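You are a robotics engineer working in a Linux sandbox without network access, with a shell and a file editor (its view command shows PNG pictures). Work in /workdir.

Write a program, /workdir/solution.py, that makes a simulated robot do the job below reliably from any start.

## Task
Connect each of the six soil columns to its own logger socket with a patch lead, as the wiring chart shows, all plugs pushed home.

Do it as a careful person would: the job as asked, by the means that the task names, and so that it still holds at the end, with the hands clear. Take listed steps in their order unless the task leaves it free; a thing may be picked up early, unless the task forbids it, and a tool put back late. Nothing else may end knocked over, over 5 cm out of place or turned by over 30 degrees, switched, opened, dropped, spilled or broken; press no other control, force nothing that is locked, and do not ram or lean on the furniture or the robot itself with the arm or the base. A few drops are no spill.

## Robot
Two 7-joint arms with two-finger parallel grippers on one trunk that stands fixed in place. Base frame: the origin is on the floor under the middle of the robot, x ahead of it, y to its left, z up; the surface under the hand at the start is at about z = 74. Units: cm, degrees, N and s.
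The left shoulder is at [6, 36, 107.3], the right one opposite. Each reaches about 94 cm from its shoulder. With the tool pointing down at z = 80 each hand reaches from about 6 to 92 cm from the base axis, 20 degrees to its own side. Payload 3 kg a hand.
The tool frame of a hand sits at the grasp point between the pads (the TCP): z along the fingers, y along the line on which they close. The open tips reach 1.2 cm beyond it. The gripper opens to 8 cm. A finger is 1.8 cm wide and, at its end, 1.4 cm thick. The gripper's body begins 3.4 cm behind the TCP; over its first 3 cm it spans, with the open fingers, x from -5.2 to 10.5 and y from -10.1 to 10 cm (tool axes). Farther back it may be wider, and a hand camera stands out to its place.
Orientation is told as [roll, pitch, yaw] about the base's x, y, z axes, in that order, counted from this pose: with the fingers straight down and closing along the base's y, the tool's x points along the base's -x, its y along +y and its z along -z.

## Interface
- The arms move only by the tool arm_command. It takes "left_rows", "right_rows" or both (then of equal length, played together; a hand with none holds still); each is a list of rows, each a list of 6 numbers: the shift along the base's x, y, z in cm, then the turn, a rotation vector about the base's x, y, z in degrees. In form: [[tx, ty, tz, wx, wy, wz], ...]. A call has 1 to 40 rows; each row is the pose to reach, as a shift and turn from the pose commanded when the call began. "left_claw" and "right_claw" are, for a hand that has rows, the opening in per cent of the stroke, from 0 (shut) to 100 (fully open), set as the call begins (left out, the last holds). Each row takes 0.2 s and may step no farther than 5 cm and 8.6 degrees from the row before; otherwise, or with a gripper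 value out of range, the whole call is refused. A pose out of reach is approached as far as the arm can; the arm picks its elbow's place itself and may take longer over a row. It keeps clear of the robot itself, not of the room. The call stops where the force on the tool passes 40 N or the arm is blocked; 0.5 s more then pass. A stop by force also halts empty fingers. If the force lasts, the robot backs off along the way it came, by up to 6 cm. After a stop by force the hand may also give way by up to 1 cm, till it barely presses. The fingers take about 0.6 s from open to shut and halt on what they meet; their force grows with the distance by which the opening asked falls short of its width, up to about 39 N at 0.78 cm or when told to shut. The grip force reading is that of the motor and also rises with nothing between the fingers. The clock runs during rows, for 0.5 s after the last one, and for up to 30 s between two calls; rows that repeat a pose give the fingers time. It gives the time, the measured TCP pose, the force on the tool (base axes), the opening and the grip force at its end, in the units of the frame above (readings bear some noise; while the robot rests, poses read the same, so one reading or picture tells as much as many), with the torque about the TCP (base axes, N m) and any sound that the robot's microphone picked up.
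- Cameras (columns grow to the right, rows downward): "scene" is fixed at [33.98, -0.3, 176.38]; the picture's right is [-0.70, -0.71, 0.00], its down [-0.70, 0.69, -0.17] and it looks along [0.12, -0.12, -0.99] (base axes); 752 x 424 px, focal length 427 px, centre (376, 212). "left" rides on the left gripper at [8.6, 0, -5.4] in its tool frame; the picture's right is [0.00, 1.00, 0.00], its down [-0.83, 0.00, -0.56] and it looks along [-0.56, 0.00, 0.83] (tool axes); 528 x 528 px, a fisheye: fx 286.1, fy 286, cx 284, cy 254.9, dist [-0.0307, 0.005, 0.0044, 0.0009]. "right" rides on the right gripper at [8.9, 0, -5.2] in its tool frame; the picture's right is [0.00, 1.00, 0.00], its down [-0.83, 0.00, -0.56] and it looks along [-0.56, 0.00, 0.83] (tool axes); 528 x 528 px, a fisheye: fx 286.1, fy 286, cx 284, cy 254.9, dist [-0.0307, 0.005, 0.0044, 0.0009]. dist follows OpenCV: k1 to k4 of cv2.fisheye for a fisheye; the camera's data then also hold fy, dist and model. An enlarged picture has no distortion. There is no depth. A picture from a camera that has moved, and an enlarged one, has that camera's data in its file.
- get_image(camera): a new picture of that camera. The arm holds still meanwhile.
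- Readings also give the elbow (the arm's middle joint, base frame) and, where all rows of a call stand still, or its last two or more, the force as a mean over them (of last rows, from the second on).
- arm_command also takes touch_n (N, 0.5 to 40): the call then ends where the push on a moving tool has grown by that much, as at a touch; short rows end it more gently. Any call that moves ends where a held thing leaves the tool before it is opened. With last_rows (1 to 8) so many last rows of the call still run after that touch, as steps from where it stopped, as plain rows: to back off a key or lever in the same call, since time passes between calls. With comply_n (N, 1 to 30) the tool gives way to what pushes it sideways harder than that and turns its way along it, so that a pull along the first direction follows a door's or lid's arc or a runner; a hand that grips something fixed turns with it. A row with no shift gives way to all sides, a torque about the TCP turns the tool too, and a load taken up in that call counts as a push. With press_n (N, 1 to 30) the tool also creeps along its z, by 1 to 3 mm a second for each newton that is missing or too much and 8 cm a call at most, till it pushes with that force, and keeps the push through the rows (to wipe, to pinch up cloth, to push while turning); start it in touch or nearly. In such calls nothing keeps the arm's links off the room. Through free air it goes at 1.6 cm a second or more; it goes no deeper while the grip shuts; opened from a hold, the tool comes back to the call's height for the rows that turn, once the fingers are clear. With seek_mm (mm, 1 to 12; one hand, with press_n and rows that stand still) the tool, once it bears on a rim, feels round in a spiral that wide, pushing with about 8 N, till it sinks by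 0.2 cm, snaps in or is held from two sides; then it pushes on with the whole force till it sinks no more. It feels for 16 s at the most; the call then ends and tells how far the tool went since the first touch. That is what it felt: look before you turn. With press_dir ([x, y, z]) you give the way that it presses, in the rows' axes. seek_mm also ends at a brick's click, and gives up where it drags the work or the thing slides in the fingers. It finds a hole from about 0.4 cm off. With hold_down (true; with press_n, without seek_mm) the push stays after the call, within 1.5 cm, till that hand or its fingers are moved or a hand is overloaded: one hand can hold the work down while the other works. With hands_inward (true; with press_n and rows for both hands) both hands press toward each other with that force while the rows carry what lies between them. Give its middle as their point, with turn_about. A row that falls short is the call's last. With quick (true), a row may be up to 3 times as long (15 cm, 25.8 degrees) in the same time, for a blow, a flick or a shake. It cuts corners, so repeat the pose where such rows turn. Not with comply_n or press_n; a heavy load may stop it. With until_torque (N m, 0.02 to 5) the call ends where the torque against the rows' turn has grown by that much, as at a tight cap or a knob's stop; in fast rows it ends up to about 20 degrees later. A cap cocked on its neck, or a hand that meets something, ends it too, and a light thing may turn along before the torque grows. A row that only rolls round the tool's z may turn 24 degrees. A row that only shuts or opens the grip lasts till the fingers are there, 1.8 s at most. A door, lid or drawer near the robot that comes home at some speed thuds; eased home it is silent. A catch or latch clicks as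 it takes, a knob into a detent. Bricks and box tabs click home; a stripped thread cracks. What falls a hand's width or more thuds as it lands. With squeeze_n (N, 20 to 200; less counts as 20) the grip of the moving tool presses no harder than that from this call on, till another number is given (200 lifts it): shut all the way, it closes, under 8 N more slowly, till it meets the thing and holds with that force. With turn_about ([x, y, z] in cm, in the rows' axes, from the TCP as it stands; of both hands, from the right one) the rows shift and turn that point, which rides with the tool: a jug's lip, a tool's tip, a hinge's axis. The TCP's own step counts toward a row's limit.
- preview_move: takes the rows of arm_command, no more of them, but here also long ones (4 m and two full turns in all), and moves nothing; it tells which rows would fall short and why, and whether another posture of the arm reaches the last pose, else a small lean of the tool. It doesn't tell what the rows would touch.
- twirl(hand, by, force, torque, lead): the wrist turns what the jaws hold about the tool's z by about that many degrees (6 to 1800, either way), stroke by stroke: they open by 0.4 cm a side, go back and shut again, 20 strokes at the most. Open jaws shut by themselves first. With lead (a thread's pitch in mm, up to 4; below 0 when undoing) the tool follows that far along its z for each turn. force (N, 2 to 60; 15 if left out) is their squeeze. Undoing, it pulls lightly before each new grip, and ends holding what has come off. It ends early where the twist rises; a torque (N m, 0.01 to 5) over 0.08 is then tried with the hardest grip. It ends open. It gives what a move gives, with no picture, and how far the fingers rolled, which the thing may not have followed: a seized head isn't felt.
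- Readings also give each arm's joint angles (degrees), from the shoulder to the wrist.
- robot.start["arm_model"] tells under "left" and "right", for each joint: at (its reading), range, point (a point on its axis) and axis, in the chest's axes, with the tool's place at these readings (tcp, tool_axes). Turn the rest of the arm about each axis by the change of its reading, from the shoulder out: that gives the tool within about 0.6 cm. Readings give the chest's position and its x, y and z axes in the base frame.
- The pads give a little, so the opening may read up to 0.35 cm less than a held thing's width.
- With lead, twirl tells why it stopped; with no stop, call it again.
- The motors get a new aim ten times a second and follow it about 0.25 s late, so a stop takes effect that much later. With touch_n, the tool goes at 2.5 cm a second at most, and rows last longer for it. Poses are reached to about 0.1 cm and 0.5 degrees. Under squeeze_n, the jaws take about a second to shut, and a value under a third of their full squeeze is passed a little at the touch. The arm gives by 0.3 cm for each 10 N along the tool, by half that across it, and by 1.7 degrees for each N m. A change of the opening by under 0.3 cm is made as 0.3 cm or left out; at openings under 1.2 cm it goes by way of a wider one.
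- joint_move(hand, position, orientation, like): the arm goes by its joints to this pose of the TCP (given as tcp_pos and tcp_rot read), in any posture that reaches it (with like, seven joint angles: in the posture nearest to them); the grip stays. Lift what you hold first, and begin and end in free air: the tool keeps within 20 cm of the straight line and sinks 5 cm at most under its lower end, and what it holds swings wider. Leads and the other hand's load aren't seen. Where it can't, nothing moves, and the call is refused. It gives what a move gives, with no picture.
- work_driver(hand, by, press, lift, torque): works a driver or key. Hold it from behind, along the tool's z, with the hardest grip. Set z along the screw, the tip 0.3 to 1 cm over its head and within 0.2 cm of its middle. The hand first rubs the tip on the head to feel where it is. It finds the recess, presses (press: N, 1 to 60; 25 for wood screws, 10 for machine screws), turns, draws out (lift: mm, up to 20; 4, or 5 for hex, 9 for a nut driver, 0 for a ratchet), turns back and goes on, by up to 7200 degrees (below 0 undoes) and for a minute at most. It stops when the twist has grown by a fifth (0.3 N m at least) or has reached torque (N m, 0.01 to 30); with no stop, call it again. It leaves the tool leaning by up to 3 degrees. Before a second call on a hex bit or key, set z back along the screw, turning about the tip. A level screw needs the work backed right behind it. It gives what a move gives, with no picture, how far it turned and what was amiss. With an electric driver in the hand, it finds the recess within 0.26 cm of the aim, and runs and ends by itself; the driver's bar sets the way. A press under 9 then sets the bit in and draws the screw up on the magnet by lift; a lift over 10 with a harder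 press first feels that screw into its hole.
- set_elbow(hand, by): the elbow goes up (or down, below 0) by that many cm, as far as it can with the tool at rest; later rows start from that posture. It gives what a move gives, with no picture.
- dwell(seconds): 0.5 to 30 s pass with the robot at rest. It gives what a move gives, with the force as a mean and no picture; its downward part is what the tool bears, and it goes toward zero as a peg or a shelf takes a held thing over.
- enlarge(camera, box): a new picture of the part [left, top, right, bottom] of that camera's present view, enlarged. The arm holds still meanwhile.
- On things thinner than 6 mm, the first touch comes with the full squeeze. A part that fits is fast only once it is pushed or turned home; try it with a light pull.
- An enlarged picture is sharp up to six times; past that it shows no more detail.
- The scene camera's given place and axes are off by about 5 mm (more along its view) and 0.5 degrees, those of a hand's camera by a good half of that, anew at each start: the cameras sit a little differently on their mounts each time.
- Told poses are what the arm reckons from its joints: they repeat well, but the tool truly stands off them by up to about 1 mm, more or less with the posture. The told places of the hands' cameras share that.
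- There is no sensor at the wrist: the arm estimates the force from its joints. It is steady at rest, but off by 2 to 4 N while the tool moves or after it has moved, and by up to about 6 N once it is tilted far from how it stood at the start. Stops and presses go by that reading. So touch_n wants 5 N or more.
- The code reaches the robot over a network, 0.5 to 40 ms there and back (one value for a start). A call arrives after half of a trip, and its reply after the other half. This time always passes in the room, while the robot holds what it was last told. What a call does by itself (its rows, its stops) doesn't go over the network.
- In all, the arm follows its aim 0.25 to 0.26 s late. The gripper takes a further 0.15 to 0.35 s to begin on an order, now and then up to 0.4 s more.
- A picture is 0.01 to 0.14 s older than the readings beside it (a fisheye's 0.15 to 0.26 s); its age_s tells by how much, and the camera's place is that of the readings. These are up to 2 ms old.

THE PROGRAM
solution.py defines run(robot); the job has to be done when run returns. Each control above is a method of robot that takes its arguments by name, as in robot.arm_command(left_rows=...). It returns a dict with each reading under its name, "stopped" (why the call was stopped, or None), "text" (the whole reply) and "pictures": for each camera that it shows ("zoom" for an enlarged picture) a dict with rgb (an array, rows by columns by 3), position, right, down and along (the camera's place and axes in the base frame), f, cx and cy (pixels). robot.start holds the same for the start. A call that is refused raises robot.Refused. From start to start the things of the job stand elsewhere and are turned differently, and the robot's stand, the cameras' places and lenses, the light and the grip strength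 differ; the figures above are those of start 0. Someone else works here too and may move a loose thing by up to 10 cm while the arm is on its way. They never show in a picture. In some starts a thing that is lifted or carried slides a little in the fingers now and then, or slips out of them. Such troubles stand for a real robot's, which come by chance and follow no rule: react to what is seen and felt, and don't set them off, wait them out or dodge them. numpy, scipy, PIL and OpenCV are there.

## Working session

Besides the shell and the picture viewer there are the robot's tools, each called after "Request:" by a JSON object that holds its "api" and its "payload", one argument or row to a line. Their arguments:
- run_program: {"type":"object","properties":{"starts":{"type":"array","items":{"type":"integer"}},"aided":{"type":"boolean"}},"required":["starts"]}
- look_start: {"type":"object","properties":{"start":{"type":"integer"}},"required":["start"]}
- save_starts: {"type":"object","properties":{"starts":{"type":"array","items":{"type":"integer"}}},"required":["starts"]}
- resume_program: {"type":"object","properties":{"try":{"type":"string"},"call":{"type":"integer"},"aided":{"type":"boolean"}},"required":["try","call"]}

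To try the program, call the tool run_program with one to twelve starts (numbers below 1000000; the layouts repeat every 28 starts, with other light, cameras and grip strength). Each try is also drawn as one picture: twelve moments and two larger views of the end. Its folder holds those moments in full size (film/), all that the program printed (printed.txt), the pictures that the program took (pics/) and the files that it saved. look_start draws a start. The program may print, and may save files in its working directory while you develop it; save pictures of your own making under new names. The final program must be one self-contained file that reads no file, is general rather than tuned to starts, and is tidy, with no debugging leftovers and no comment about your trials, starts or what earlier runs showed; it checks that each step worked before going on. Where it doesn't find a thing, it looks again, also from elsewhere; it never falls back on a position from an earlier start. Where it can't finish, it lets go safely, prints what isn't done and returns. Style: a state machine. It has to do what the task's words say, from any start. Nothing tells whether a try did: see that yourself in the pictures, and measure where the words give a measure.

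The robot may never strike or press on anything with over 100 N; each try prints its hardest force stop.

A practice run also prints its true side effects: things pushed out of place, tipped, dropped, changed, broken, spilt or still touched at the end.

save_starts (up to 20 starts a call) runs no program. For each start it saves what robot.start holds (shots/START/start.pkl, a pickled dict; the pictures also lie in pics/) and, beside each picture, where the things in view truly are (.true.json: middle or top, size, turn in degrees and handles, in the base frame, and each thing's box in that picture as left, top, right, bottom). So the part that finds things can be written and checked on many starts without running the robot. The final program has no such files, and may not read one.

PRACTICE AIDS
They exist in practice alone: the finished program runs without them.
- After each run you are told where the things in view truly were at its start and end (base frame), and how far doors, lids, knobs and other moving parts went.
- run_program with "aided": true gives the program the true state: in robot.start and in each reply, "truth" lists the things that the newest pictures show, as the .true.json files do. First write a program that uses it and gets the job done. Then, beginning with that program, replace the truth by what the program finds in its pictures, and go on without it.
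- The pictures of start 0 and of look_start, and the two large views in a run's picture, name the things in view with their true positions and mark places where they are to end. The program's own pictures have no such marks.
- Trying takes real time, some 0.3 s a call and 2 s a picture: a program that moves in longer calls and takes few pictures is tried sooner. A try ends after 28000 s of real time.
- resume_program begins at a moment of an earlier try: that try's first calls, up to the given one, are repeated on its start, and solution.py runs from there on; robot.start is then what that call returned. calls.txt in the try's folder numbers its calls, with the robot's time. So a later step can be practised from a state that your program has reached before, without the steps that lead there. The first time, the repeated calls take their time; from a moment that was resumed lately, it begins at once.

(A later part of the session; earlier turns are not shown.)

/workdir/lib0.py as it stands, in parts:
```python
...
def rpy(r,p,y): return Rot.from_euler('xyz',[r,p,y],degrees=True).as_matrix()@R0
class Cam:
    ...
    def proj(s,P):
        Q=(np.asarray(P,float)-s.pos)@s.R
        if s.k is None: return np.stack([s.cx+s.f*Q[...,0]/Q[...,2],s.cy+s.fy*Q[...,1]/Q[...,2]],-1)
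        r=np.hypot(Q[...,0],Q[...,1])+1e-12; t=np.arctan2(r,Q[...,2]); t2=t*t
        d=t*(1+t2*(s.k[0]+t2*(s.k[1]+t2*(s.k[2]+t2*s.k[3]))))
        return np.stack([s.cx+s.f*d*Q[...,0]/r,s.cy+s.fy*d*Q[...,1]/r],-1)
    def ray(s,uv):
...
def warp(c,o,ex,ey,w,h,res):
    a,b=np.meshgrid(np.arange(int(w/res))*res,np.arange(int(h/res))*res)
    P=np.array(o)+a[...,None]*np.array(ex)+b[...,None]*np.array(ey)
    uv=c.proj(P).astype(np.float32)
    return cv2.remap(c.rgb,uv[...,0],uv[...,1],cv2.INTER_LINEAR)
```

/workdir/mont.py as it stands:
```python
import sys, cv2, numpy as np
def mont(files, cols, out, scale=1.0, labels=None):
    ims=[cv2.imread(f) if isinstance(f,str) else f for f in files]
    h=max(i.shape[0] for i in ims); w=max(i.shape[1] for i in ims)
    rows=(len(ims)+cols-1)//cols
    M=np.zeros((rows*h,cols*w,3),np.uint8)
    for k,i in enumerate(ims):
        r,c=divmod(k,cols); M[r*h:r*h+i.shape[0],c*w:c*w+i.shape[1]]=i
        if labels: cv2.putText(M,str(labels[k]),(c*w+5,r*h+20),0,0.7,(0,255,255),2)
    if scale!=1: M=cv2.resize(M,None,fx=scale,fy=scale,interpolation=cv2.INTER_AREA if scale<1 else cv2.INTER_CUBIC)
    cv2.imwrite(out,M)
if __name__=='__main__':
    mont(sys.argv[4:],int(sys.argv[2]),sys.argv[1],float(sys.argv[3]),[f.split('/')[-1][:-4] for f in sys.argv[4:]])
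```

View /workdir/v/a.png

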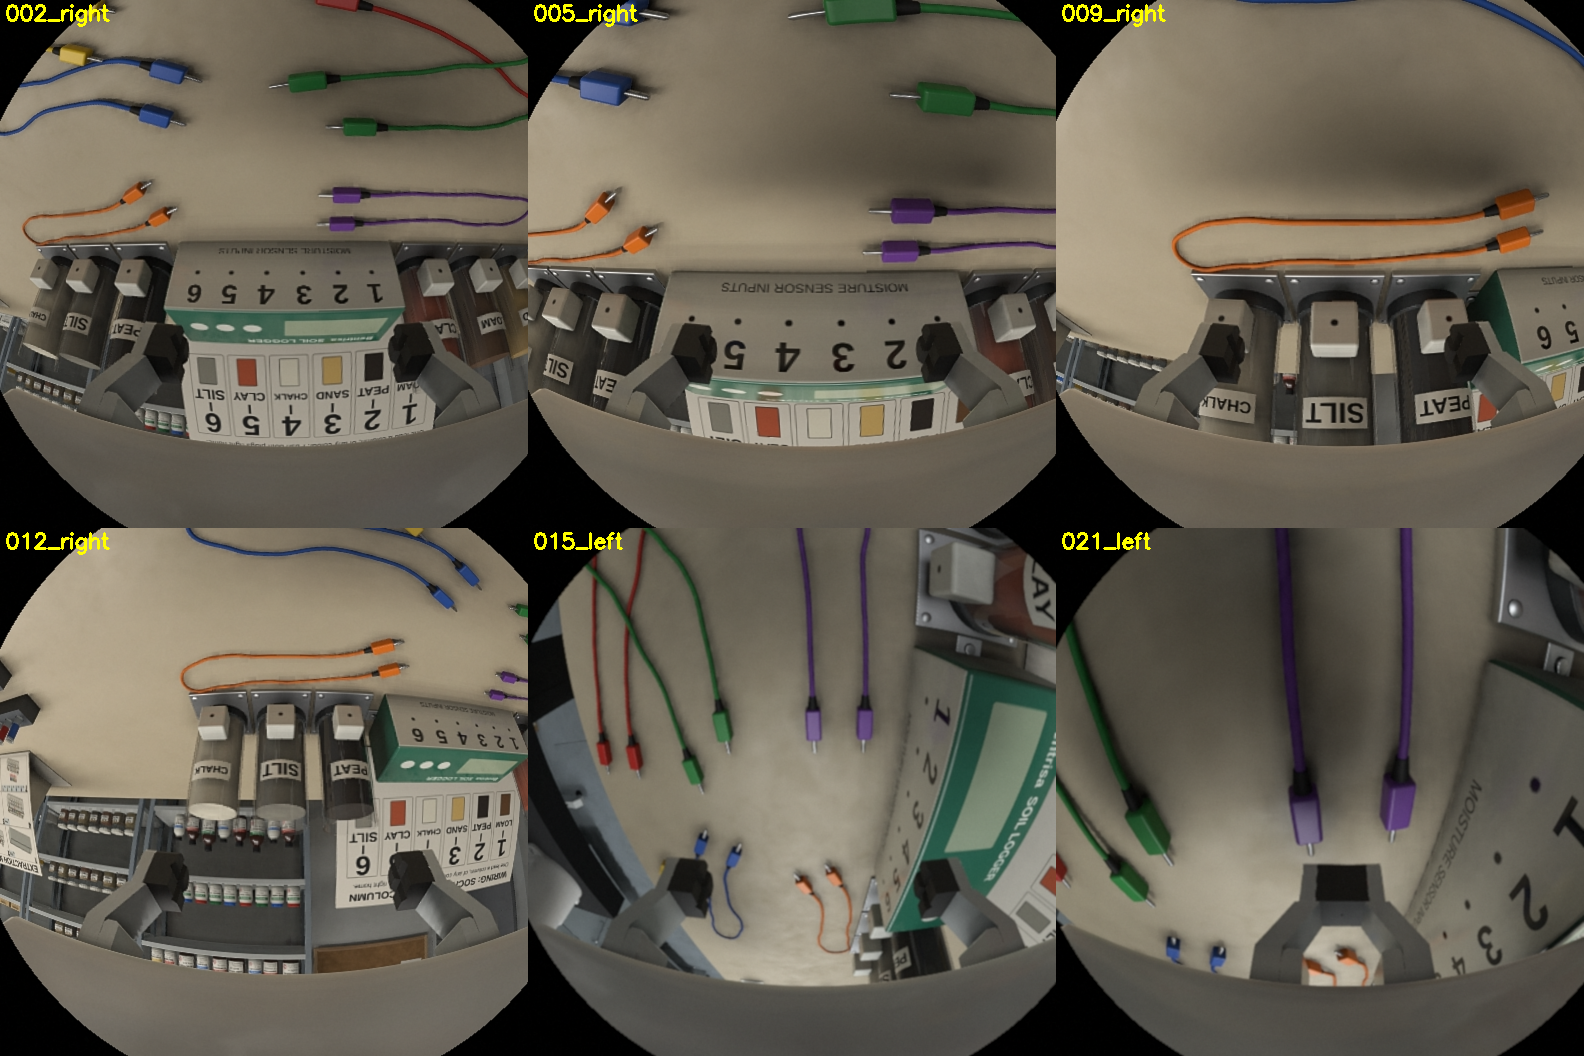

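View /workdir/v/b.png

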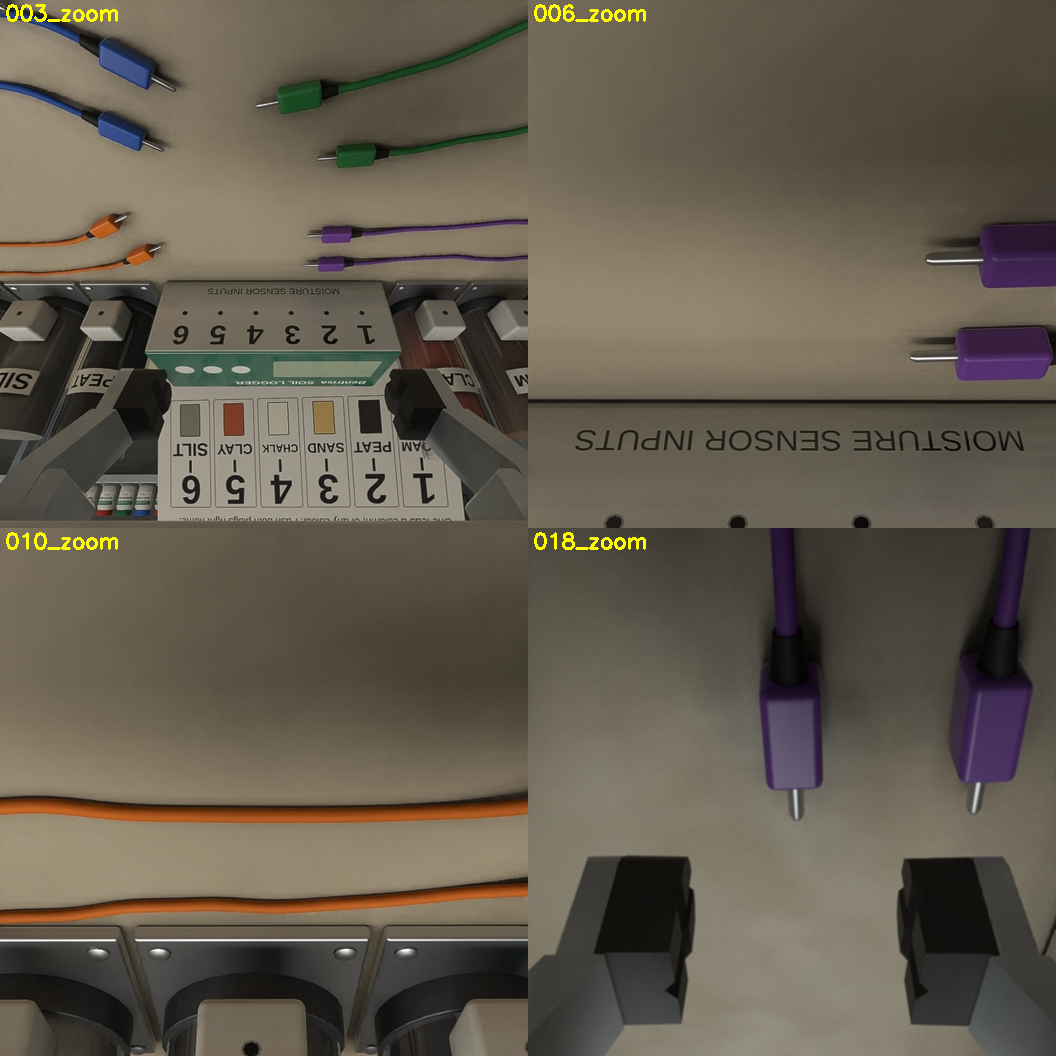

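```bash
cd /workdir; cat > t1.py <<'E'
from lib0 import *
S=pickle.load(open('runs/004_start0/S.pkl','rb'))
C={k:Cam(v) for k,v in S.items()}
def tri(obs):
    A=np.zeros((3,3)); b=np.zeros(3)
    for c,uv in obs:
        d=c.ray(uv); M=np.eye(3)-np.outer(d,d); A+=M; b+=M@c.pos
    return np.linalg.solve(A,b)
def spot(c,uv,r=6):
    g=c.rgb.astype(float).mean(2); u,v=map(int,uv); w=g[v-r:v+r+1,u-r:u+r+1]; m=np.clip(np.median(w)*0.8-w,0,None)
    yy,xx=np.mgrid[-r:r+1,-r:r+1]; return np.array([u+(m*xx).sum()/m.sum(),v+(m*yy).sum()/m.sum()])
az=[(185,313),(220,313),(256,313),(291,313),(326,313),(361,313)]
b=[(163,319),(210,321),(261,322),(314,322),(364,321),(408,319)]
for i in range(1,5):
    print(i,tri([(C['az'],spot(C['az'],az[i])),(C['b'],spot(C['b'],b[i]))]))
print('silt',tri([(C['c'],spot(C['c'],(278,322))),(C['d'],spot(C['d'],(281,183),4))]))
print('peat',tri([(C['c'],spot(C['c'],(393,317))),(C['d'],spot(C['d'],(348,183),4))]))
ims=[]
for k in ('a','b','c','d'):
    ims.append(warp(C[k],[67,10,92],[0,-1,0],[0,0,-1],65,20,0.04)[...,::-1].copy())
    im=ims[-1]
    for y in range(-55,10,5): cv2.putText(im,str(y),(int((10-y)*25),12),0,0.4,(0,255,255)); cv2.line(im,(int((10-y)*25),0),(int((10-y)*25),10),(0,255,255))
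    for z in range(72,92,2): cv2.putText(im,str(z),(10,int((92-z)*25)),0,0.4,(0,255,255)); cv2.line(im,(0,int((92-z)*25)),(10,int((92-z)*25)),(0,255,255))
cv2.imwrite('v/a.png',np.vstack([ims[0],ims[2]]))
for k,v in S.items():
    c=C[k]; print(k,np.round(v['rot'].T@(c.pos-v['tcp']),2),np.round(v['rot'].T@c.R,4).T.tolist(),c.f,c.cx,c.cy)
E
python3 t1.py
```

```text
1 [ 66.22856576 -17.24940892  78.30959502]
2 [ 65.99941793 -13.59739758  78.42894666]
3 [ 65.76472216 -10.023916    78.5517056 ]
4 [65.69120122 -6.4954023  78.59313008]
silt [ 65.55532472 -38.35535118  78.50032591]
peat [ 65.57665456 -30.23754379  78.46995384]
a [ 8.92  0.08 -5.17] [[-0.0016, 1.0, 0.0008], [-0.8269, -0.0008, -0.5623], [-0.5623, -0.0015, 0.8269]] 286.1 284.0 254.9
az [ 8.92  0.08 -5.17] [[-0.0015, 1.0, 0.0008], [-0.8269, -0.0008, -0.5623], [-0.5623, -0.0015, 0.8269]] 280.4 272.5 294.9
b [ 8.89  0.07 -5.15] [[-0.0017, 1.0, 0.0023], [-0.8274, -0.0001, -0.5617], [-0.5617, -0.0028, 0.8274]] 286.1 284.0 254.9
bz [ 8.89  0.07 -5.15] [[-0.0017, 1.0, 0.0022], [-0.8274, -0.0001, -0.5617], [-0.5617, -0.0028, 0.8274]] 658.1 263.8 362.0
c [ 8.92  0.09 -5.13] [[-0.0024, 1.0, 0.0018], [-0.8273, -0.001, -0.5618], [-0.5617, -0.0029, 0.8273]] 286.1 284.0 254.9
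cz [ 8.92  0.09 -5.13] [[-0.0026, 1.0, 0.0022], [-0.8273, -0.0009, -0.5618], [-0.5618, -0.0033, 0.8273]] 658.1 263.8 362.0
d [ 8.93  0.12 -5.14] [[-0.0017, 1.0, 0.0025], [-0.8274, 0.0, -0.5617], [-0.5617, -0.003, 0.8274]] 286.1 284.0 254.9
e [ 8.61  0.04 -5.44] [[-0.0026, 1.0, -0.0002], [-0.8267, -0.0023, -0.5626], [-0.5626, -0.0012, 0.8267]] 286.1 284.0 254.9
f [ 8.6   0.04 -5.45] [[-0.0021, 1.0, -0.0], [-0.8263, -0.0018, -0.5632], [-0.5632, -0.0012, 0.8263]] 286.1 284.0 254.9
fz [ 8.6   0.05 -5.45] [[-0.0022, 1.0, 0.0004], [-0.8265, -0.0015, -0.563], [-0.563, -0.0016, 0.8265]] 647.7 263.8 138.2
g [ 8.58  0.03 -5.44] [[-0.0026, 1.0, 0.0005], [-0.8264, -0.0018, -0.563], [-0.563, -0.0019, 0.8264]] 286.1 284.0 254.9
gz [ 8.61  0.01 -5.44] [[-0.0025, 1.0, 0.0017], [-0.8266, -0.0011, -0.5628], [-0.5628, -0.0028, 0.8266]] 1028.3 263.8 -163.7
h [ 8.58  0.05 -5.42] [[-0.0018, 1.0, 0.0013], [-0.8262, -0.0007, -0.5633], [-0.5633, -0.0021, 0.8262]] 286.1 284.0 254.9
hz [ 8.58  0.05 -5.42] [[-0.0018, 1.0, 0.0013], [-0.8262, -0.0007, -0.5634], [-0.5634, -0.0021, 0.8262]] 1028.3 263.8 -163.7
i [ 8.57 -0.03 -5.43] [[-0.0023, 1.0, 0.0014], [-0.827, -0.0011, -0.5622], [-0.5622, -0.0025, 0.827]] 286.1 284.0 254.9
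iz [ 8.57 -0.03 -5.44] [[-0.0025, 1.0, 0.0014], [-0.827, -0.0012, -0.5622], [-0.5622, -0.0025, 0.827]] 1028.3 263.8 -163.7
j [ 8.76 -0.   -5.13] [[-0.003, 1.0, 0.0002], [-0.8276, -0.0024, -0.5613], [-0.5612, -0.0019, 0.8276]] 286.1 284.0 254.9
jz [ 8.76 -0.   -5.13] [[-0.0034, 1.0, 0.0003], [-0.8275, -0.0026, -0.5614], [-0.5614, -0.0022, 0.8275]] 647.7 263.8 138.2
```

View /workdir/v/a.png

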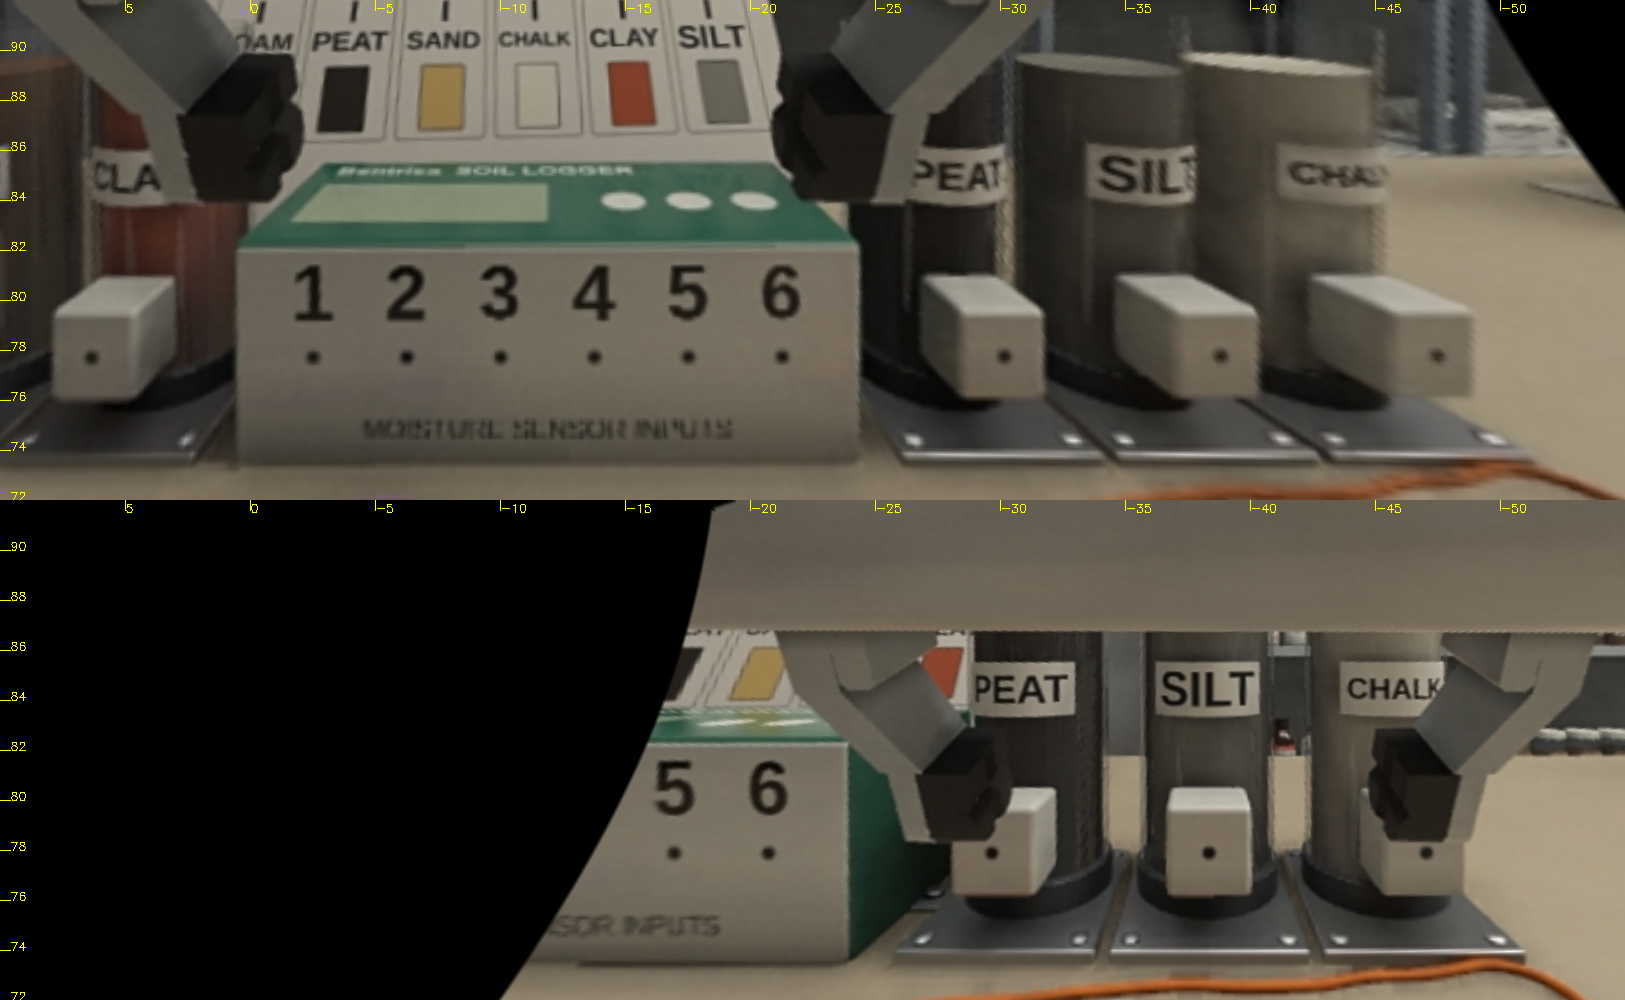

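```bash
cd /workdir; cat > mv0.py <<'E'
LOG=open('log.txt','w')
def log(*a): print(*a,file=LOG,flush=True)
class Hand:
    def __init__(s,robot,name):
        s.r=robot; s.n=name; s.read(robot.start); s.p=s.mp.copy(); s.R=s.mR.copy()
    def read(s,o):
        s.o=o; s.mp=np.array(o[s.n+'_tcp_pos']); s.mR=rpy(*o[s.n+'_tcp_rot'])
    def go(s,p=None,R=None,step=4.0,astep=8.0,claw=None,hold=0,**kw):
        R=s.R if R is None else R
        p=s.p if p is None else p
        d=np.array(p,float)-s.p; w=Rot.from_matrix(R@s.R.T).as_rotvec(degrees=True)
        n=max(1,int(np.ceil(max(np.linalg.norm(d)/step,np.linalg.norm(w)/astep))))
        rows=[list(np.r_[d,w]*(i+1)/n) for i in range(n)]; rows+=[rows[-1]]*hold
        a={s.n+'_rows':rows}
        if claw is not None: a[s.n+'_claw']=claw
        o=s.r.arm_command(**a,**kw); s.read(o)
        if o['stopped'] or 'press_n' in kw: s.p=s.mp.copy(); s.R=s.mR.copy()
        else: s.p=np.array(p,float); s.R=R
        extra=[l for l in o['text'].split('\n') if not l.startswith(('left_','right_','chest','t:','left j','right j','stops so'))]
        log('go',s.n,np.round(p,2),kw,'t',o['t'],'->',s.mp,o[s.n+'_tcp_rot'],'F',o[s.n+'_ft_force'],'gap',o[s.n+'_finger_gap'],o[s.n+'_finger_force'],o['stopped'],extra)
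        return o
S={}
def pic(tag,h,box=None):
    o=h.r.get_image(camera=h.n) if box is None else h.r.enlarge(camera=h.n,box=box)
    S[tag]=dict(list(o['pictures'].values())[0],tcp=h.mp,rot=h.mR,gap=h.o[h.n+'_finger_gap'],hand=h.n,keys=list(o))
    pickle.dump(S,open('S.pkl','wb'))
E
cat lib0.py mv0.py > solution.py; cat >> solution.py <<'E'
def run(robot):
    L=Hand(robot,'left'); R=Hand(robot,'right')
    L.go([45,35,105])
    for h,sg in ((R,-1),(L,1)):
        h.go([45,-12+sg*40,84] if sg<0 else [45,25,84],rpy(0,0,0),hold=2)
        for c in (100,50,0):
            h.go(claw=c,hold=7); pic(f'{h.n}_fing{c}',h); pic(f'{h.n}_fingz{c}',h,[124,220,444,440] if c==100 else [204,280,364,440])
        h.go(claw=100,hold=5)
        k=0
        for p,r in (([56,-12,84],(0,-15,0)),([58,-12,90],(0,0,0)),([56,-12,81],(0,-15,0)),([52,-12+sg*12,86],(0,-15,0)),([54,-12+sg*12,86],(0,-15,-sg*40)),([58,-12+sg*22,86],(0,-15,0)),([58,-12+sg*32,86],(0,-15,0)),([54,-12+sg*20,86],(0,-15,sg*40)),([54,-12+sg*26,94],(0,0,0)),([56,-12+sg*26,81],(0,-15,0))):
            h.go(p,rpy(*r),hold=3); pic(f'{h.n}_{k}',h); k+=1
        h.go([45,sg*35,105],rpy(0,0,0))
    log(S['left_0']['keys'])
E
```

```text
(no output)
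```

Request:
{"api": "run_program", "payload": {
  "starts": [0]
}}

```text
start 0: the program ran to its end; ended at 72 s after 65 calls; force stops 0; side effects: none; picture: runs/005_start0/film.png
truly, at the start (base frame, cm): red patch lead middle [42.8, 5.7, 74.3]; red jack plug middle [38.5, -8.5, 74.6], turned 82.0 degrees; red jack plug middle [42.5, -9.1, 74.6], turned -121.0 degrees; yellow patch lead middle [34.9, -39.2, 73.4]; yellow jack plug middle [40.4, -25.5, 74.6], turned -68.0 degrees; yellow jack plug middle [43.9, -27.5, 74.6], turned -46.0 degrees; green patch lead middle [46.3, 5.1, 74.5]; green jack plug middle [48.9, -10.7, 74.6], turned 157.0 degrees; green jack plug middle [52.4, -6.5, 74.6], turned 2.0 degrees; blue patch lead middle [46.1, -35.1, 74.3]; blue jack plug middle [47.3, -20.1, 74.6], turned 107.0 degrees; blue jack plug middle [50.9, -21.9, 74.6], turned 18.0 degrees; purple patch lead middle [61.0, 8.2, 74.3]; purple jack plug middle [59.7, -6.5, 74.6], turned 124.0 degrees; purple jack plug middle [63.7, -6.3, 74.6], turned 68.0 degrees; orange patch lead middle [63.5, -40.0, 74.3]
truly, at the end (base frame, cm): red patch lead middle [42.8, 5.7, 74.3]; red jack plug middle [38.5, -8.5, 74.6], turned 82.0 degrees; red jack plug middle [42.5, -9.1, 74.6], turned -121.0 degrees; yellow patch lead middle [34.9, -39.2, 73.4]; yellow jack plug middle [40.4, -25.5, 74.6], turned -68.0 degrees; yellow jack plug middle [43.9, -27.5, 74.6], turned -46.0 degrees; green patch lead middle [46.3, 5.1, 74.5]; green jack plug middle [48.9, -10.7, 74.6], turned 157.0 degrees; green jack plug middle [52.4, -6.5, 74.6], turned 2.0 degrees; blue patch lead middle [46.1, -35.1, 74.3]; blue jack plug middle [47.3, -20.1, 74.6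], turned 107.0 degrees; blue jack plug middle [50.9, -21.9, 74.6], turned 18.0 degrees; purple patch lead middle [61.0, 8.2, 74.3]; purple jack plug middle [59.7, -6.5, 74.6], turned 124.0 degrees; purple jack plug middle [63.7, -6.3, 74.6], turned 68.0 degrees; orange patch lead middle [63.5, -40.0, 74.3]
```

```bash
cd /workdir; cut -c1-200 runs/005_start0/log.txt | tail -22; python3 - <<'E'
from lib0 import *; from mont import *
S=pickle.load(open('runs/005_start0/S.pkl','rb'))
ks=[k for k in S if 'fingz' in k]
mont([S[k]['rgb'][...,::-1] for k in ks],3,'v/a.png',1,ks)
ks=[k for k in S if 'fing' not in k and 'left' in k]
mont([S[k]['rgb'][::-1,::-1,::-1] for k in ks],4,'v/b.png',0.8,ks)
E
```

```text
go right [ 58 -44  86] {} t 28.5 -> [ 57.95 -44.02  86.03] [0.0, -15.3, 0.1] F [-0.3, -0.6, 0.4] gap 7.97 0.1 None []
go right [ 54 -32  86] {} t 30.6 -> [ 53.97 -31.98  86.  ] [0.0, -14.9, -40.1] F [0.9, -0.6, 1.3] gap 7.97 0.2 None []
go right [ 54 -38  94] {} t 33.0 -> [ 53.98 -37.95  94.03] [-0.1, -0.2, 0.1] F [-0.2, 0.1, 0.3] gap 7.97 0.0 None []
go right [ 56 -38  81] {} t 34.9 -> [ 55.98 -38.03  80.99] [0.2, -15.0, 0.2] F [0.2, -0.2, -0.3] gap 7.97 0.1 None []
go right [ 45 -35 105] {} t 36.9 -> [ 44.97 -35.02 104.97] [-0.1, -0.2, -0.1] F [0.5, -0.5, -0.8] gap 7.97 0.1 None []
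go left [45 25 84] {} t 39.0 -> [44.98 24.99 84.02] [0.0, 0.1, 0.0] F [-0.2, -0.3, -0.9] gap 8.0 0.0 None []
go left [45. 25. 84.] {} t 41.1 -> [44.97 25.   84.02] [0.0, 0.1, 0.0] F [-0.3, -0.2, -1.0] gap 8.0 0.0 None []
go left [45. 25. 84.] {} t 43.6 -> [44.97 25.   84.02] [0.0, 0.1, 0.0] F [-0.3, -0.2, -0.9] gap 4.0 0.1 None []
go left [45. 25. 84.] {} t 46.4 -> [44.97 25.   84.02] [0.0, 0.1, 0.0] F [-0.3, -0.3, -1.0] gap 0.0 30.5 None []
go left [45. 25. 84.] {} t 48.8 -> [44.97 25.   84.02] [0.0, 0.1, 0.0] F [-0.4, -0.3, -1.0] gap 8.0 0.1 None []
go left [ 56 -12  84] {} t 51.9 -> [ 55.99 -12.03  84.05] [0.1, -14.9, -0.1] F [-0.8, -1.8, -1.7] gap 8.0 0.0 None []
go left [ 58 -12  90] {} t 53.4 -> [ 57.98 -12.    89.99] [0.0, -0.3, -0.1] F [0.1, 0.0, -1.5] gap 8.0 0.0 None []
go left [ 56 -12  81] {} t 55.1 -> [ 55.98 -11.99  81.04] [0.0, -15.0, 0.1] F [-0.1, -2.1, -1.0] gap 8.0 0.0 None []
go left [52  0 86] {} t 57.1 -> [ 5.198e+01 -4.000e-02  8.605e+01] [0.0, -15.0, 0.1] F [-0.2, -2.2, -1.0] gap 8.0 0.1 None []
go left [54  0 86] {} t 59.2 -> [5.401e+01 2.000e-02 8.597e+01] [0.1, -15.1, -40.0] F [0.8, -1.2, 0.8] gap 8.0 0.1 None []
go left [58 10 86] {} t 61.4 -> [58.   10.06 86.02] [0.0, -14.9, 0.0] F [-0.3, -1.8, -1.6] gap 8.0 0.0 None []
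go left [58 20 86] {} t 63.1 -> [58.01 20.02 85.99] [0.0, -14.9, 0.0] F [-0.8, -1.9, -1.5] gap 8.0 0.0 None []
go left [54  8 86] {} t 65.3 -> [53.98  8.06 86.02] [0.2, -15.0, 40.0] F [1.0, -0.7, -1.5] gap 8.0 0.1 None []
go left [54 14 94] {} t 67.6 -> [53.97 13.99 94.03] [0.0, -0.1, -0.1] F [0.7, -1.5, -1.3] gap 8.0 0.0 None []
go left [56 14 81] {} t 69.6 -> [55.98 13.98 81.01] [-0.2, -15.0, -0.2] F [0.3, -1.1, -1.1] gap 8.0 0.1 None []
go left [ 45  35 105] {} t 71.9 -> [ 44.97  34.99 105.05] [-0.2, -0.2, 0.1] F [0.4, -2.3, -0.9] gap 8.0 0.0 None []
['stopped', 'text', 'taken', 'pictures']
```

View /workdir/v/a.png

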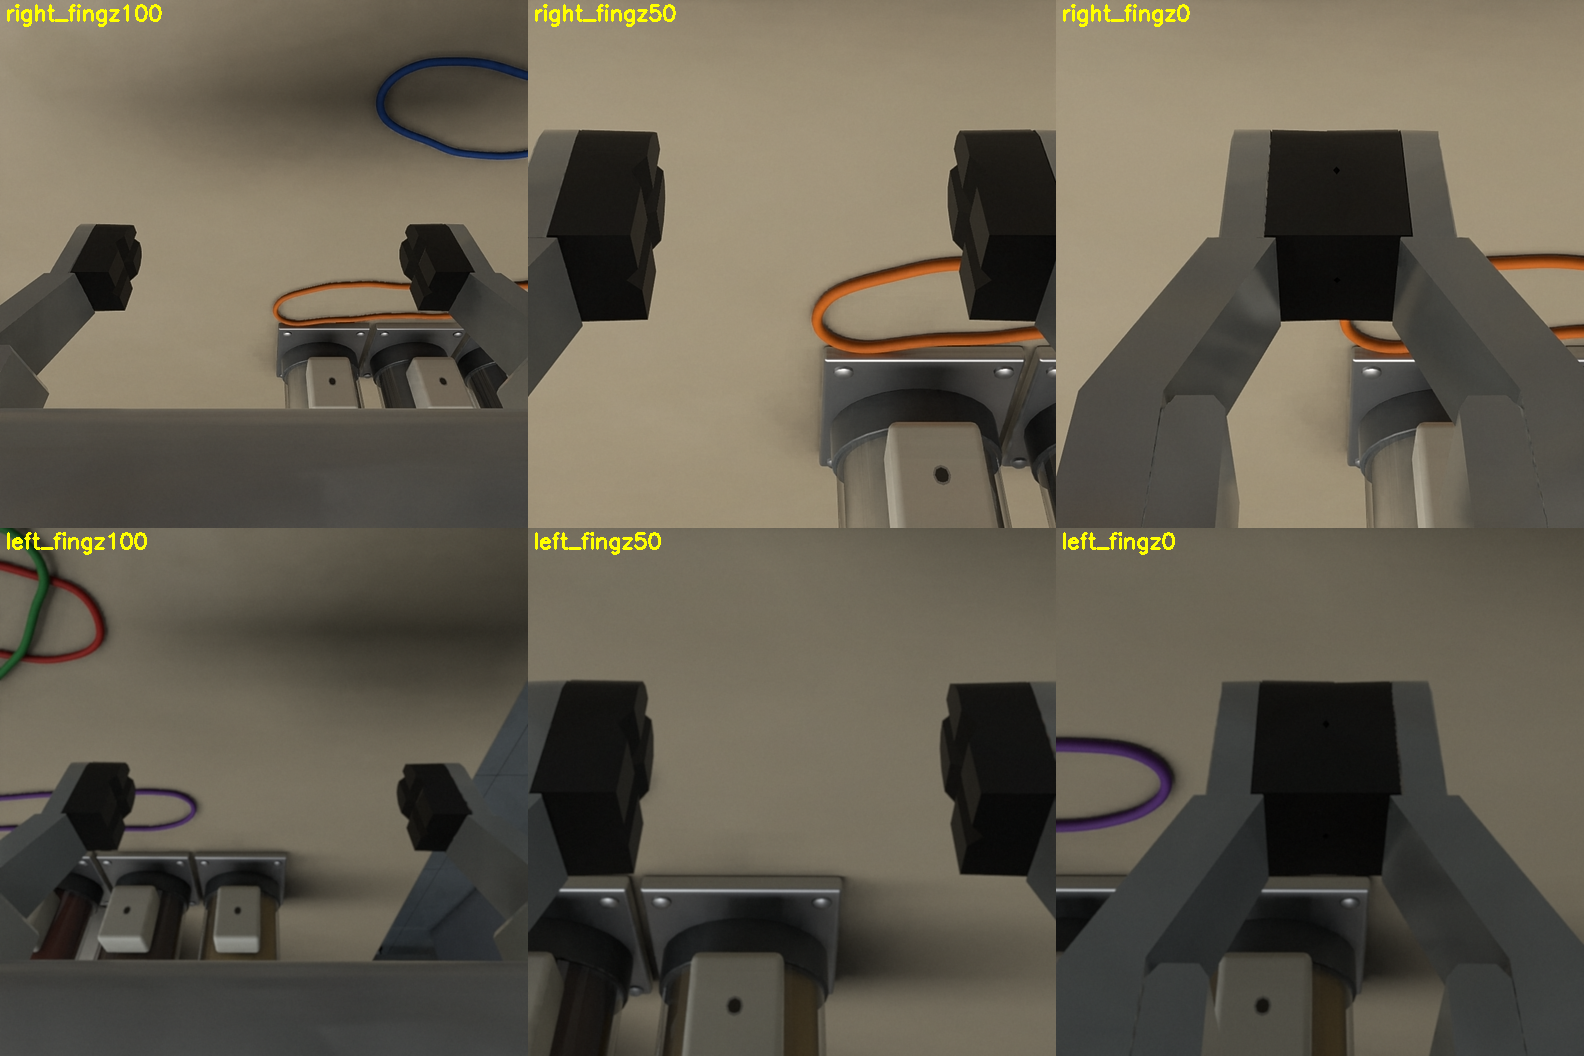

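View /workdir/v/b.png

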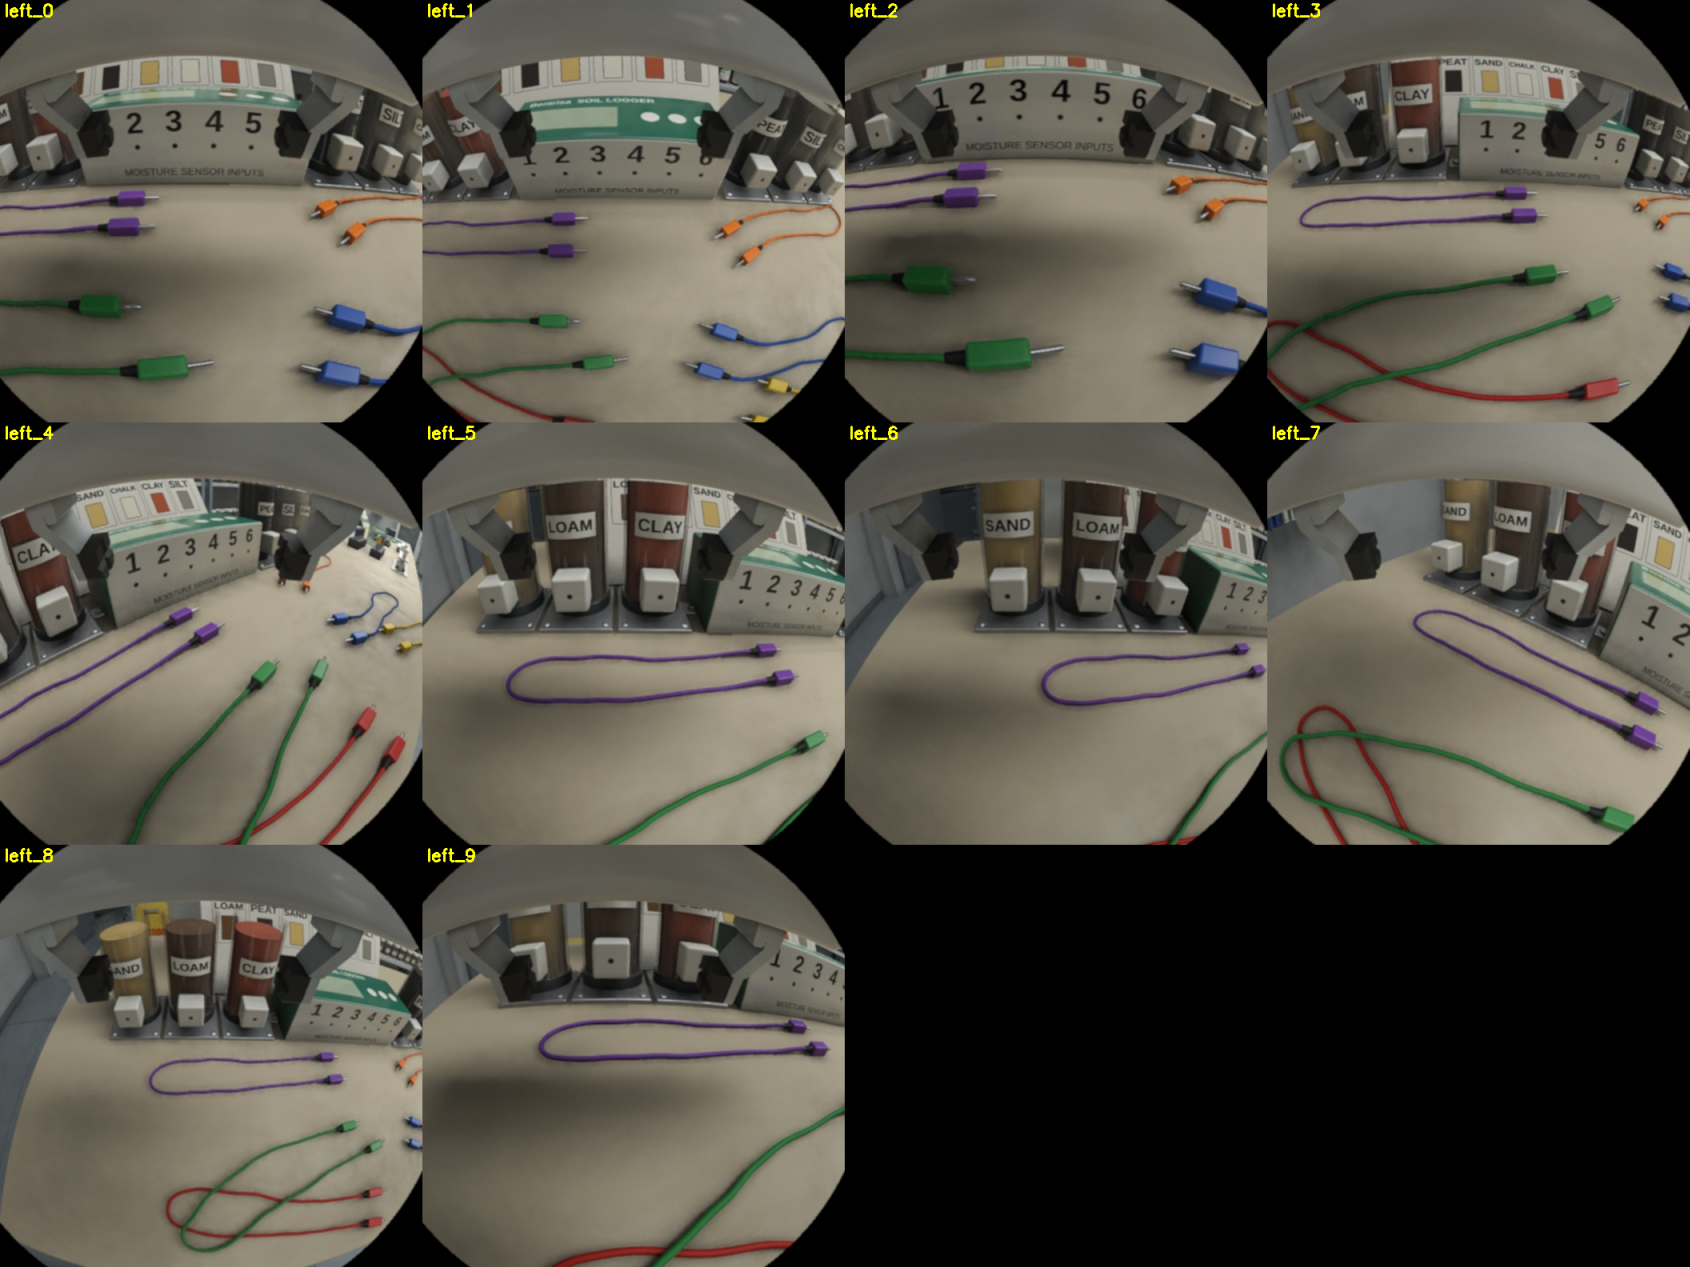

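```bash
cd /workdir; cat > t2.py <<'E'
from lib0 import *
from scipy.optimize import least_squares
from scipy import ndimage as ni
S=pickle.load(open('runs/005_start0/S.pkl','rb'))
ys=np.array([34.8,26.3,17.8,9.25,5.55,1.85,-1.85,-5.55,-9.25,-17.8,-26.3,-34.8])-12.1
H=np.array([[66.5,y,78.1] for y in ys])
def find(c,P):
    res=0.03; n=70
    im=warp(c,P+np.array([0,n/2*res,n/2*res]),[0,-1,0],[0,0,-1],n*res+1e-6,n*res+1e-6,res).astype(np.float32).mean(2)
    if im.min()<1: return None
    a=cv2.GaussianBlur(im,(0,0),4); b=cv2.GaussianBlur(im,(0,0),12); d=(b-a)/b
    d[:12]=0;d[-12:]=0;d[:,:12]=0;d[:,-12:]=0
    v,u=np.unravel_index(d.argmax(),d.shape)
    if d[v,u]<0.13: return None
    yy,xx=np.mgrid[:n,:n]; r=np.hypot(xx-u,yy-v); ring=im[(r>13)&(r<18)]
    if ring.std()/ring.mean()>0.08: return None
    m=np.clip(ring.mean()*0.9-im,0,None)*(r<13); u=(m*xx).sum()/m.sum(); v=(m*yy).sum()/m.sum()
    return c.proj(P+np.array([0,(n/2-u)*res,(n/2-v)*res]))
def cam(v,d):
    c=Cam(v); c.pos=c.pos+v['rot']@d[:3]; c.R=c.R@Rot.from_rotvec(d[3:],degrees=True).as_matrix(); return c
D={'left':np.zeros(6),'right':np.zeros(6)}
for it in range(3):
    obs=[]
    for k,v in S.items():
        if 'fing' in k: continue
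        c=cam(v,D[v['hand']])
        for i,P in enumerate(H):
            if np.linalg.norm(P-c.pos)>36: continue
            uv=find(c,P)
            if uv is not None: obs.append((k,i,uv))
    def res(x):
        Hh=x[:36].reshape(12,3); d={'left':x[36:42],'right':x[42:48]}
        cs={k:cam(v,d[v['hand']]) for k,v in S.items() if 'fing' not in k}
        return np.r_[np.concatenate([cs[k].proj(Hh[i])-uv for k,i,uv in obs]),x[36:48]*0.5]
    r=least_squares(res,np.r_[H.ravel(),D['left'],D['right']],loss='soft_l1',f_scale=0.7)
    H=r.x[:36].reshape(12,3); D={'left':r.x[36:42],'right':r.x[42:48]}
    print(len(obs),np.median(np.abs(r.fun)),np.abs(r.fun).max())
print(np.round(H,2)); print(np.round(np.diff(H[:,1]),3)); print({k:np.round(v,2) for k,v in D.items()})
for k in ('left_0','right_0'):
    c=cam(S[k],D[S[k]['hand']]); print(S[k]['rot'].T@(c.pos-S[k]['tcp']))
for k in S:
    e=[r.fun[2*j:2*j+2] for j,o in enumerate(obs) if o[0]==k]
    if e: print(k,len(e),np.round(np.mean(e,0),2),np.round(np.std(e,0),2))
pickle.dump((H,D),open('ba0.pkl','wb'))
E
python3 t2.py
```

```text
123 0.11818646569329161 0.41270790774103716
121 0.11704547450941274 0.41070374336857185
121 0.11639604622683919 0.4133187738747779
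[[ 66.93  22.97  78.53]
 [ 66.93  14.49  78.53]
 [ 66.92   5.98  78.53]
 [ 66.95  -2.76  78.51]
 [ 66.94  -6.45  78.51]
 [ 66.96 -10.15  78.51]
 [ 66.96 -13.85  78.51]
 [ 66.95 -17.55  78.51]
 [ 66.94 -21.25  78.51]
 [ 66.96 -29.99  78.5 ]
 [ 66.96 -38.49  78.5 ]
 [ 66.95 -46.99  78.49]]
[-8.485 -8.503 -8.745 -3.689 -3.696 -3.7   -3.698 -3.702 -8.741 -8.5
 -8.507]
{'left': array([-0.16, -0.05,  0.09, -0.23,  0.25, -0.32]), 'right': array([-0.59, -0.22, -0.42,  0.14,  0.08,  0.01])}
[ 8.4056152  -0.08935418 -5.31568293]
[ 8.317649  -0.1399687 -5.5494867]
right_0 7 [0.07 0.05] [0.03 0.02]
right_1 9 [-0.15 -0.11] [0.08 0.09]
right_2 7 [-0.06 -0.09] [0.06 0.03]
right_3 6 [-0.12  0.05] [0.05 0.05]
right_4 8 [0.17 0.1 ] [0.21 0.09]
right_5 6 [-0.02  0.08] [0.09 0.06]
right_6 4 [0.03 0.2 ] [0.02 0.06]
right_7 4 [ 0.08 -0.05] [0.18 0.07]
right_8 4 [ 0.09 -0.07] [0.03 0.06]
right_9 3 [ 0.   -0.23] [0.05 0.08]
left_0 7 [-0.19 -0.22] [0.04 0.1 ]
left_1 9 [0.25 0.24] [0.08 0.07]
left_2 7 [-0.15 -0.08] [0.03 0.04]
left_3 6 [0.11 0.15] [0.09 0.07]
left_4 7 [ 0.06 -0.13] [0.08 0.03]
left_5 8 [ 0.04 -0.09] [0.11 0.04]
left_6 5 [0.15 0.16] [0.08 0.04]
left_7 5 [-0.14  0.19] [0.06 0.05]
left_8 4 [-0.03 -0.26] [0.04 0.07]
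left_9 5 [-0.25 -0.04] [0.05 0.04]
```

```bash
cd /workdir; cat > t3.py <<'E'
from lib0 import *
S=pickle.load(open('runs/005_start0/S.pkl','rb')); H,D=pickle.load(open('ba0.pkl','rb'))
def cam(v,d):
    c=Cam(v); c.pos=c.pos+v['rot']@d[:3]; c.R=c.R@Rot.from_rotvec(d[3:],degrees=True).as_matrix(); return c
def grid(k,z,x1,y1,w,h,res):
    c=cam(S[k],D[S[k]['hand']]); im=warp(c,[x1,y1,z],[0,-1,0],[-1,0,0],w,h,res)[...,::-1].copy()
    for y in range(y1-w,y1+1):
        u=int((y1-y)/res); cv2.line(im,(u,0),(u,im.shape[0] if y%5==0 else 8),(0,255,255))
        if y%5==0: cv2.putText(im,str(y),(u+2,22),0,0.45,(0,255,255))
    for x in range(x1-h,x1+1):
        v=int((x1-x)/res); cv2.line(im,(0,v),(im.shape[1] if x%5==0 else 8,v),(0,255,255))
        if x%5==0: cv2.putText(im,str(x),(10,v-2),0,0.45,(0,255,255))
    return im
from mont import *
mont([grid('left_1',74.9,60,2,20,16,0.03),grid('left_8',80.1,80,26,20,16,0.03),grid('left_1',82.5,80,2,20,16,0.03),grid('left_8',74.3,80,30,20,16,0.03)],2,'v/a.png')
for i in range(8):
    s=pickle.load(open(f'shots/{i}/start.pkl','rb'))
    for h in ('left','right'):
        c=Cam(s['pictures'][h]); R=rpy(*s[h+'_tcp_rot']); print(i,h,np.round(R.T@(c.pos-s[h+'_tcp_pos']),2),np.round(R.T@c.R[:,2],3),c.f,c.cx,c.cy)
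E
python3 t3.py
```

```text
0 left [ 8.59 -0.01 -5.45] [-0.562 -0.002  0.827] 286.1 284.0 254.9
0 right [ 8.86  0.08 -5.15] [-0.562 -0.002  0.827] 286.1 284.0 254.9
1 left [ 8.64  0.01 -5.43] [-0.562  0.001  0.827] 286.1 284.0 254.9
1 right [ 8.68 -0.08 -5.3 ] [-0.561  0.001  0.828] 286.1 284.0 254.9
2 left [ 8.61  0.04 -5.44] [-0.563 -0.002  0.827] 286.1 284.0 254.9
2 right [ 8.7   0.07 -5.29] [-0.563 -0.001  0.827] 286.1 284.0 254.9
3 left [ 8.59  0.06 -5.44] [-0.562  0.     0.827] 286.1 284.0 254.9
3 right [ 8.71 -0.06 -5.27] [-0.563 -0.001  0.826] 286.1 284.0 254.9
4 left [ 8.67 -0.05 -5.44] [-0.561  0.001  0.828] 286.1 284.0 254.9
4 right [ 8.52  0.03 -5.31] [-0.562 -0.     0.827] 286.1 284.0 254.9
5 left [ 8.53 -0.06 -5.46] [-0.562  0.001  0.827] 286.1 284.0 254.9
5 right [ 8.6   0.11 -5.29] [-0.562  0.001  0.827] 286.1 284.0 254.9
6 left [ 8.62 -0.04 -5.44] [-0.562 -0.003  0.827] 286.1 284.0 254.9
6 right [ 8.51  0.04 -5.26] [-0.562 -0.003  0.827] 286.1 284.0 254.9
7 left [ 8.59 -0.06 -5.42] [-0.562 -0.001  0.827] 286.1 284.0 254.9
7 right [ 8.56  0.11 -5.29] [-0.562 -0.     0.827] 286.1 284.0 254.9
```

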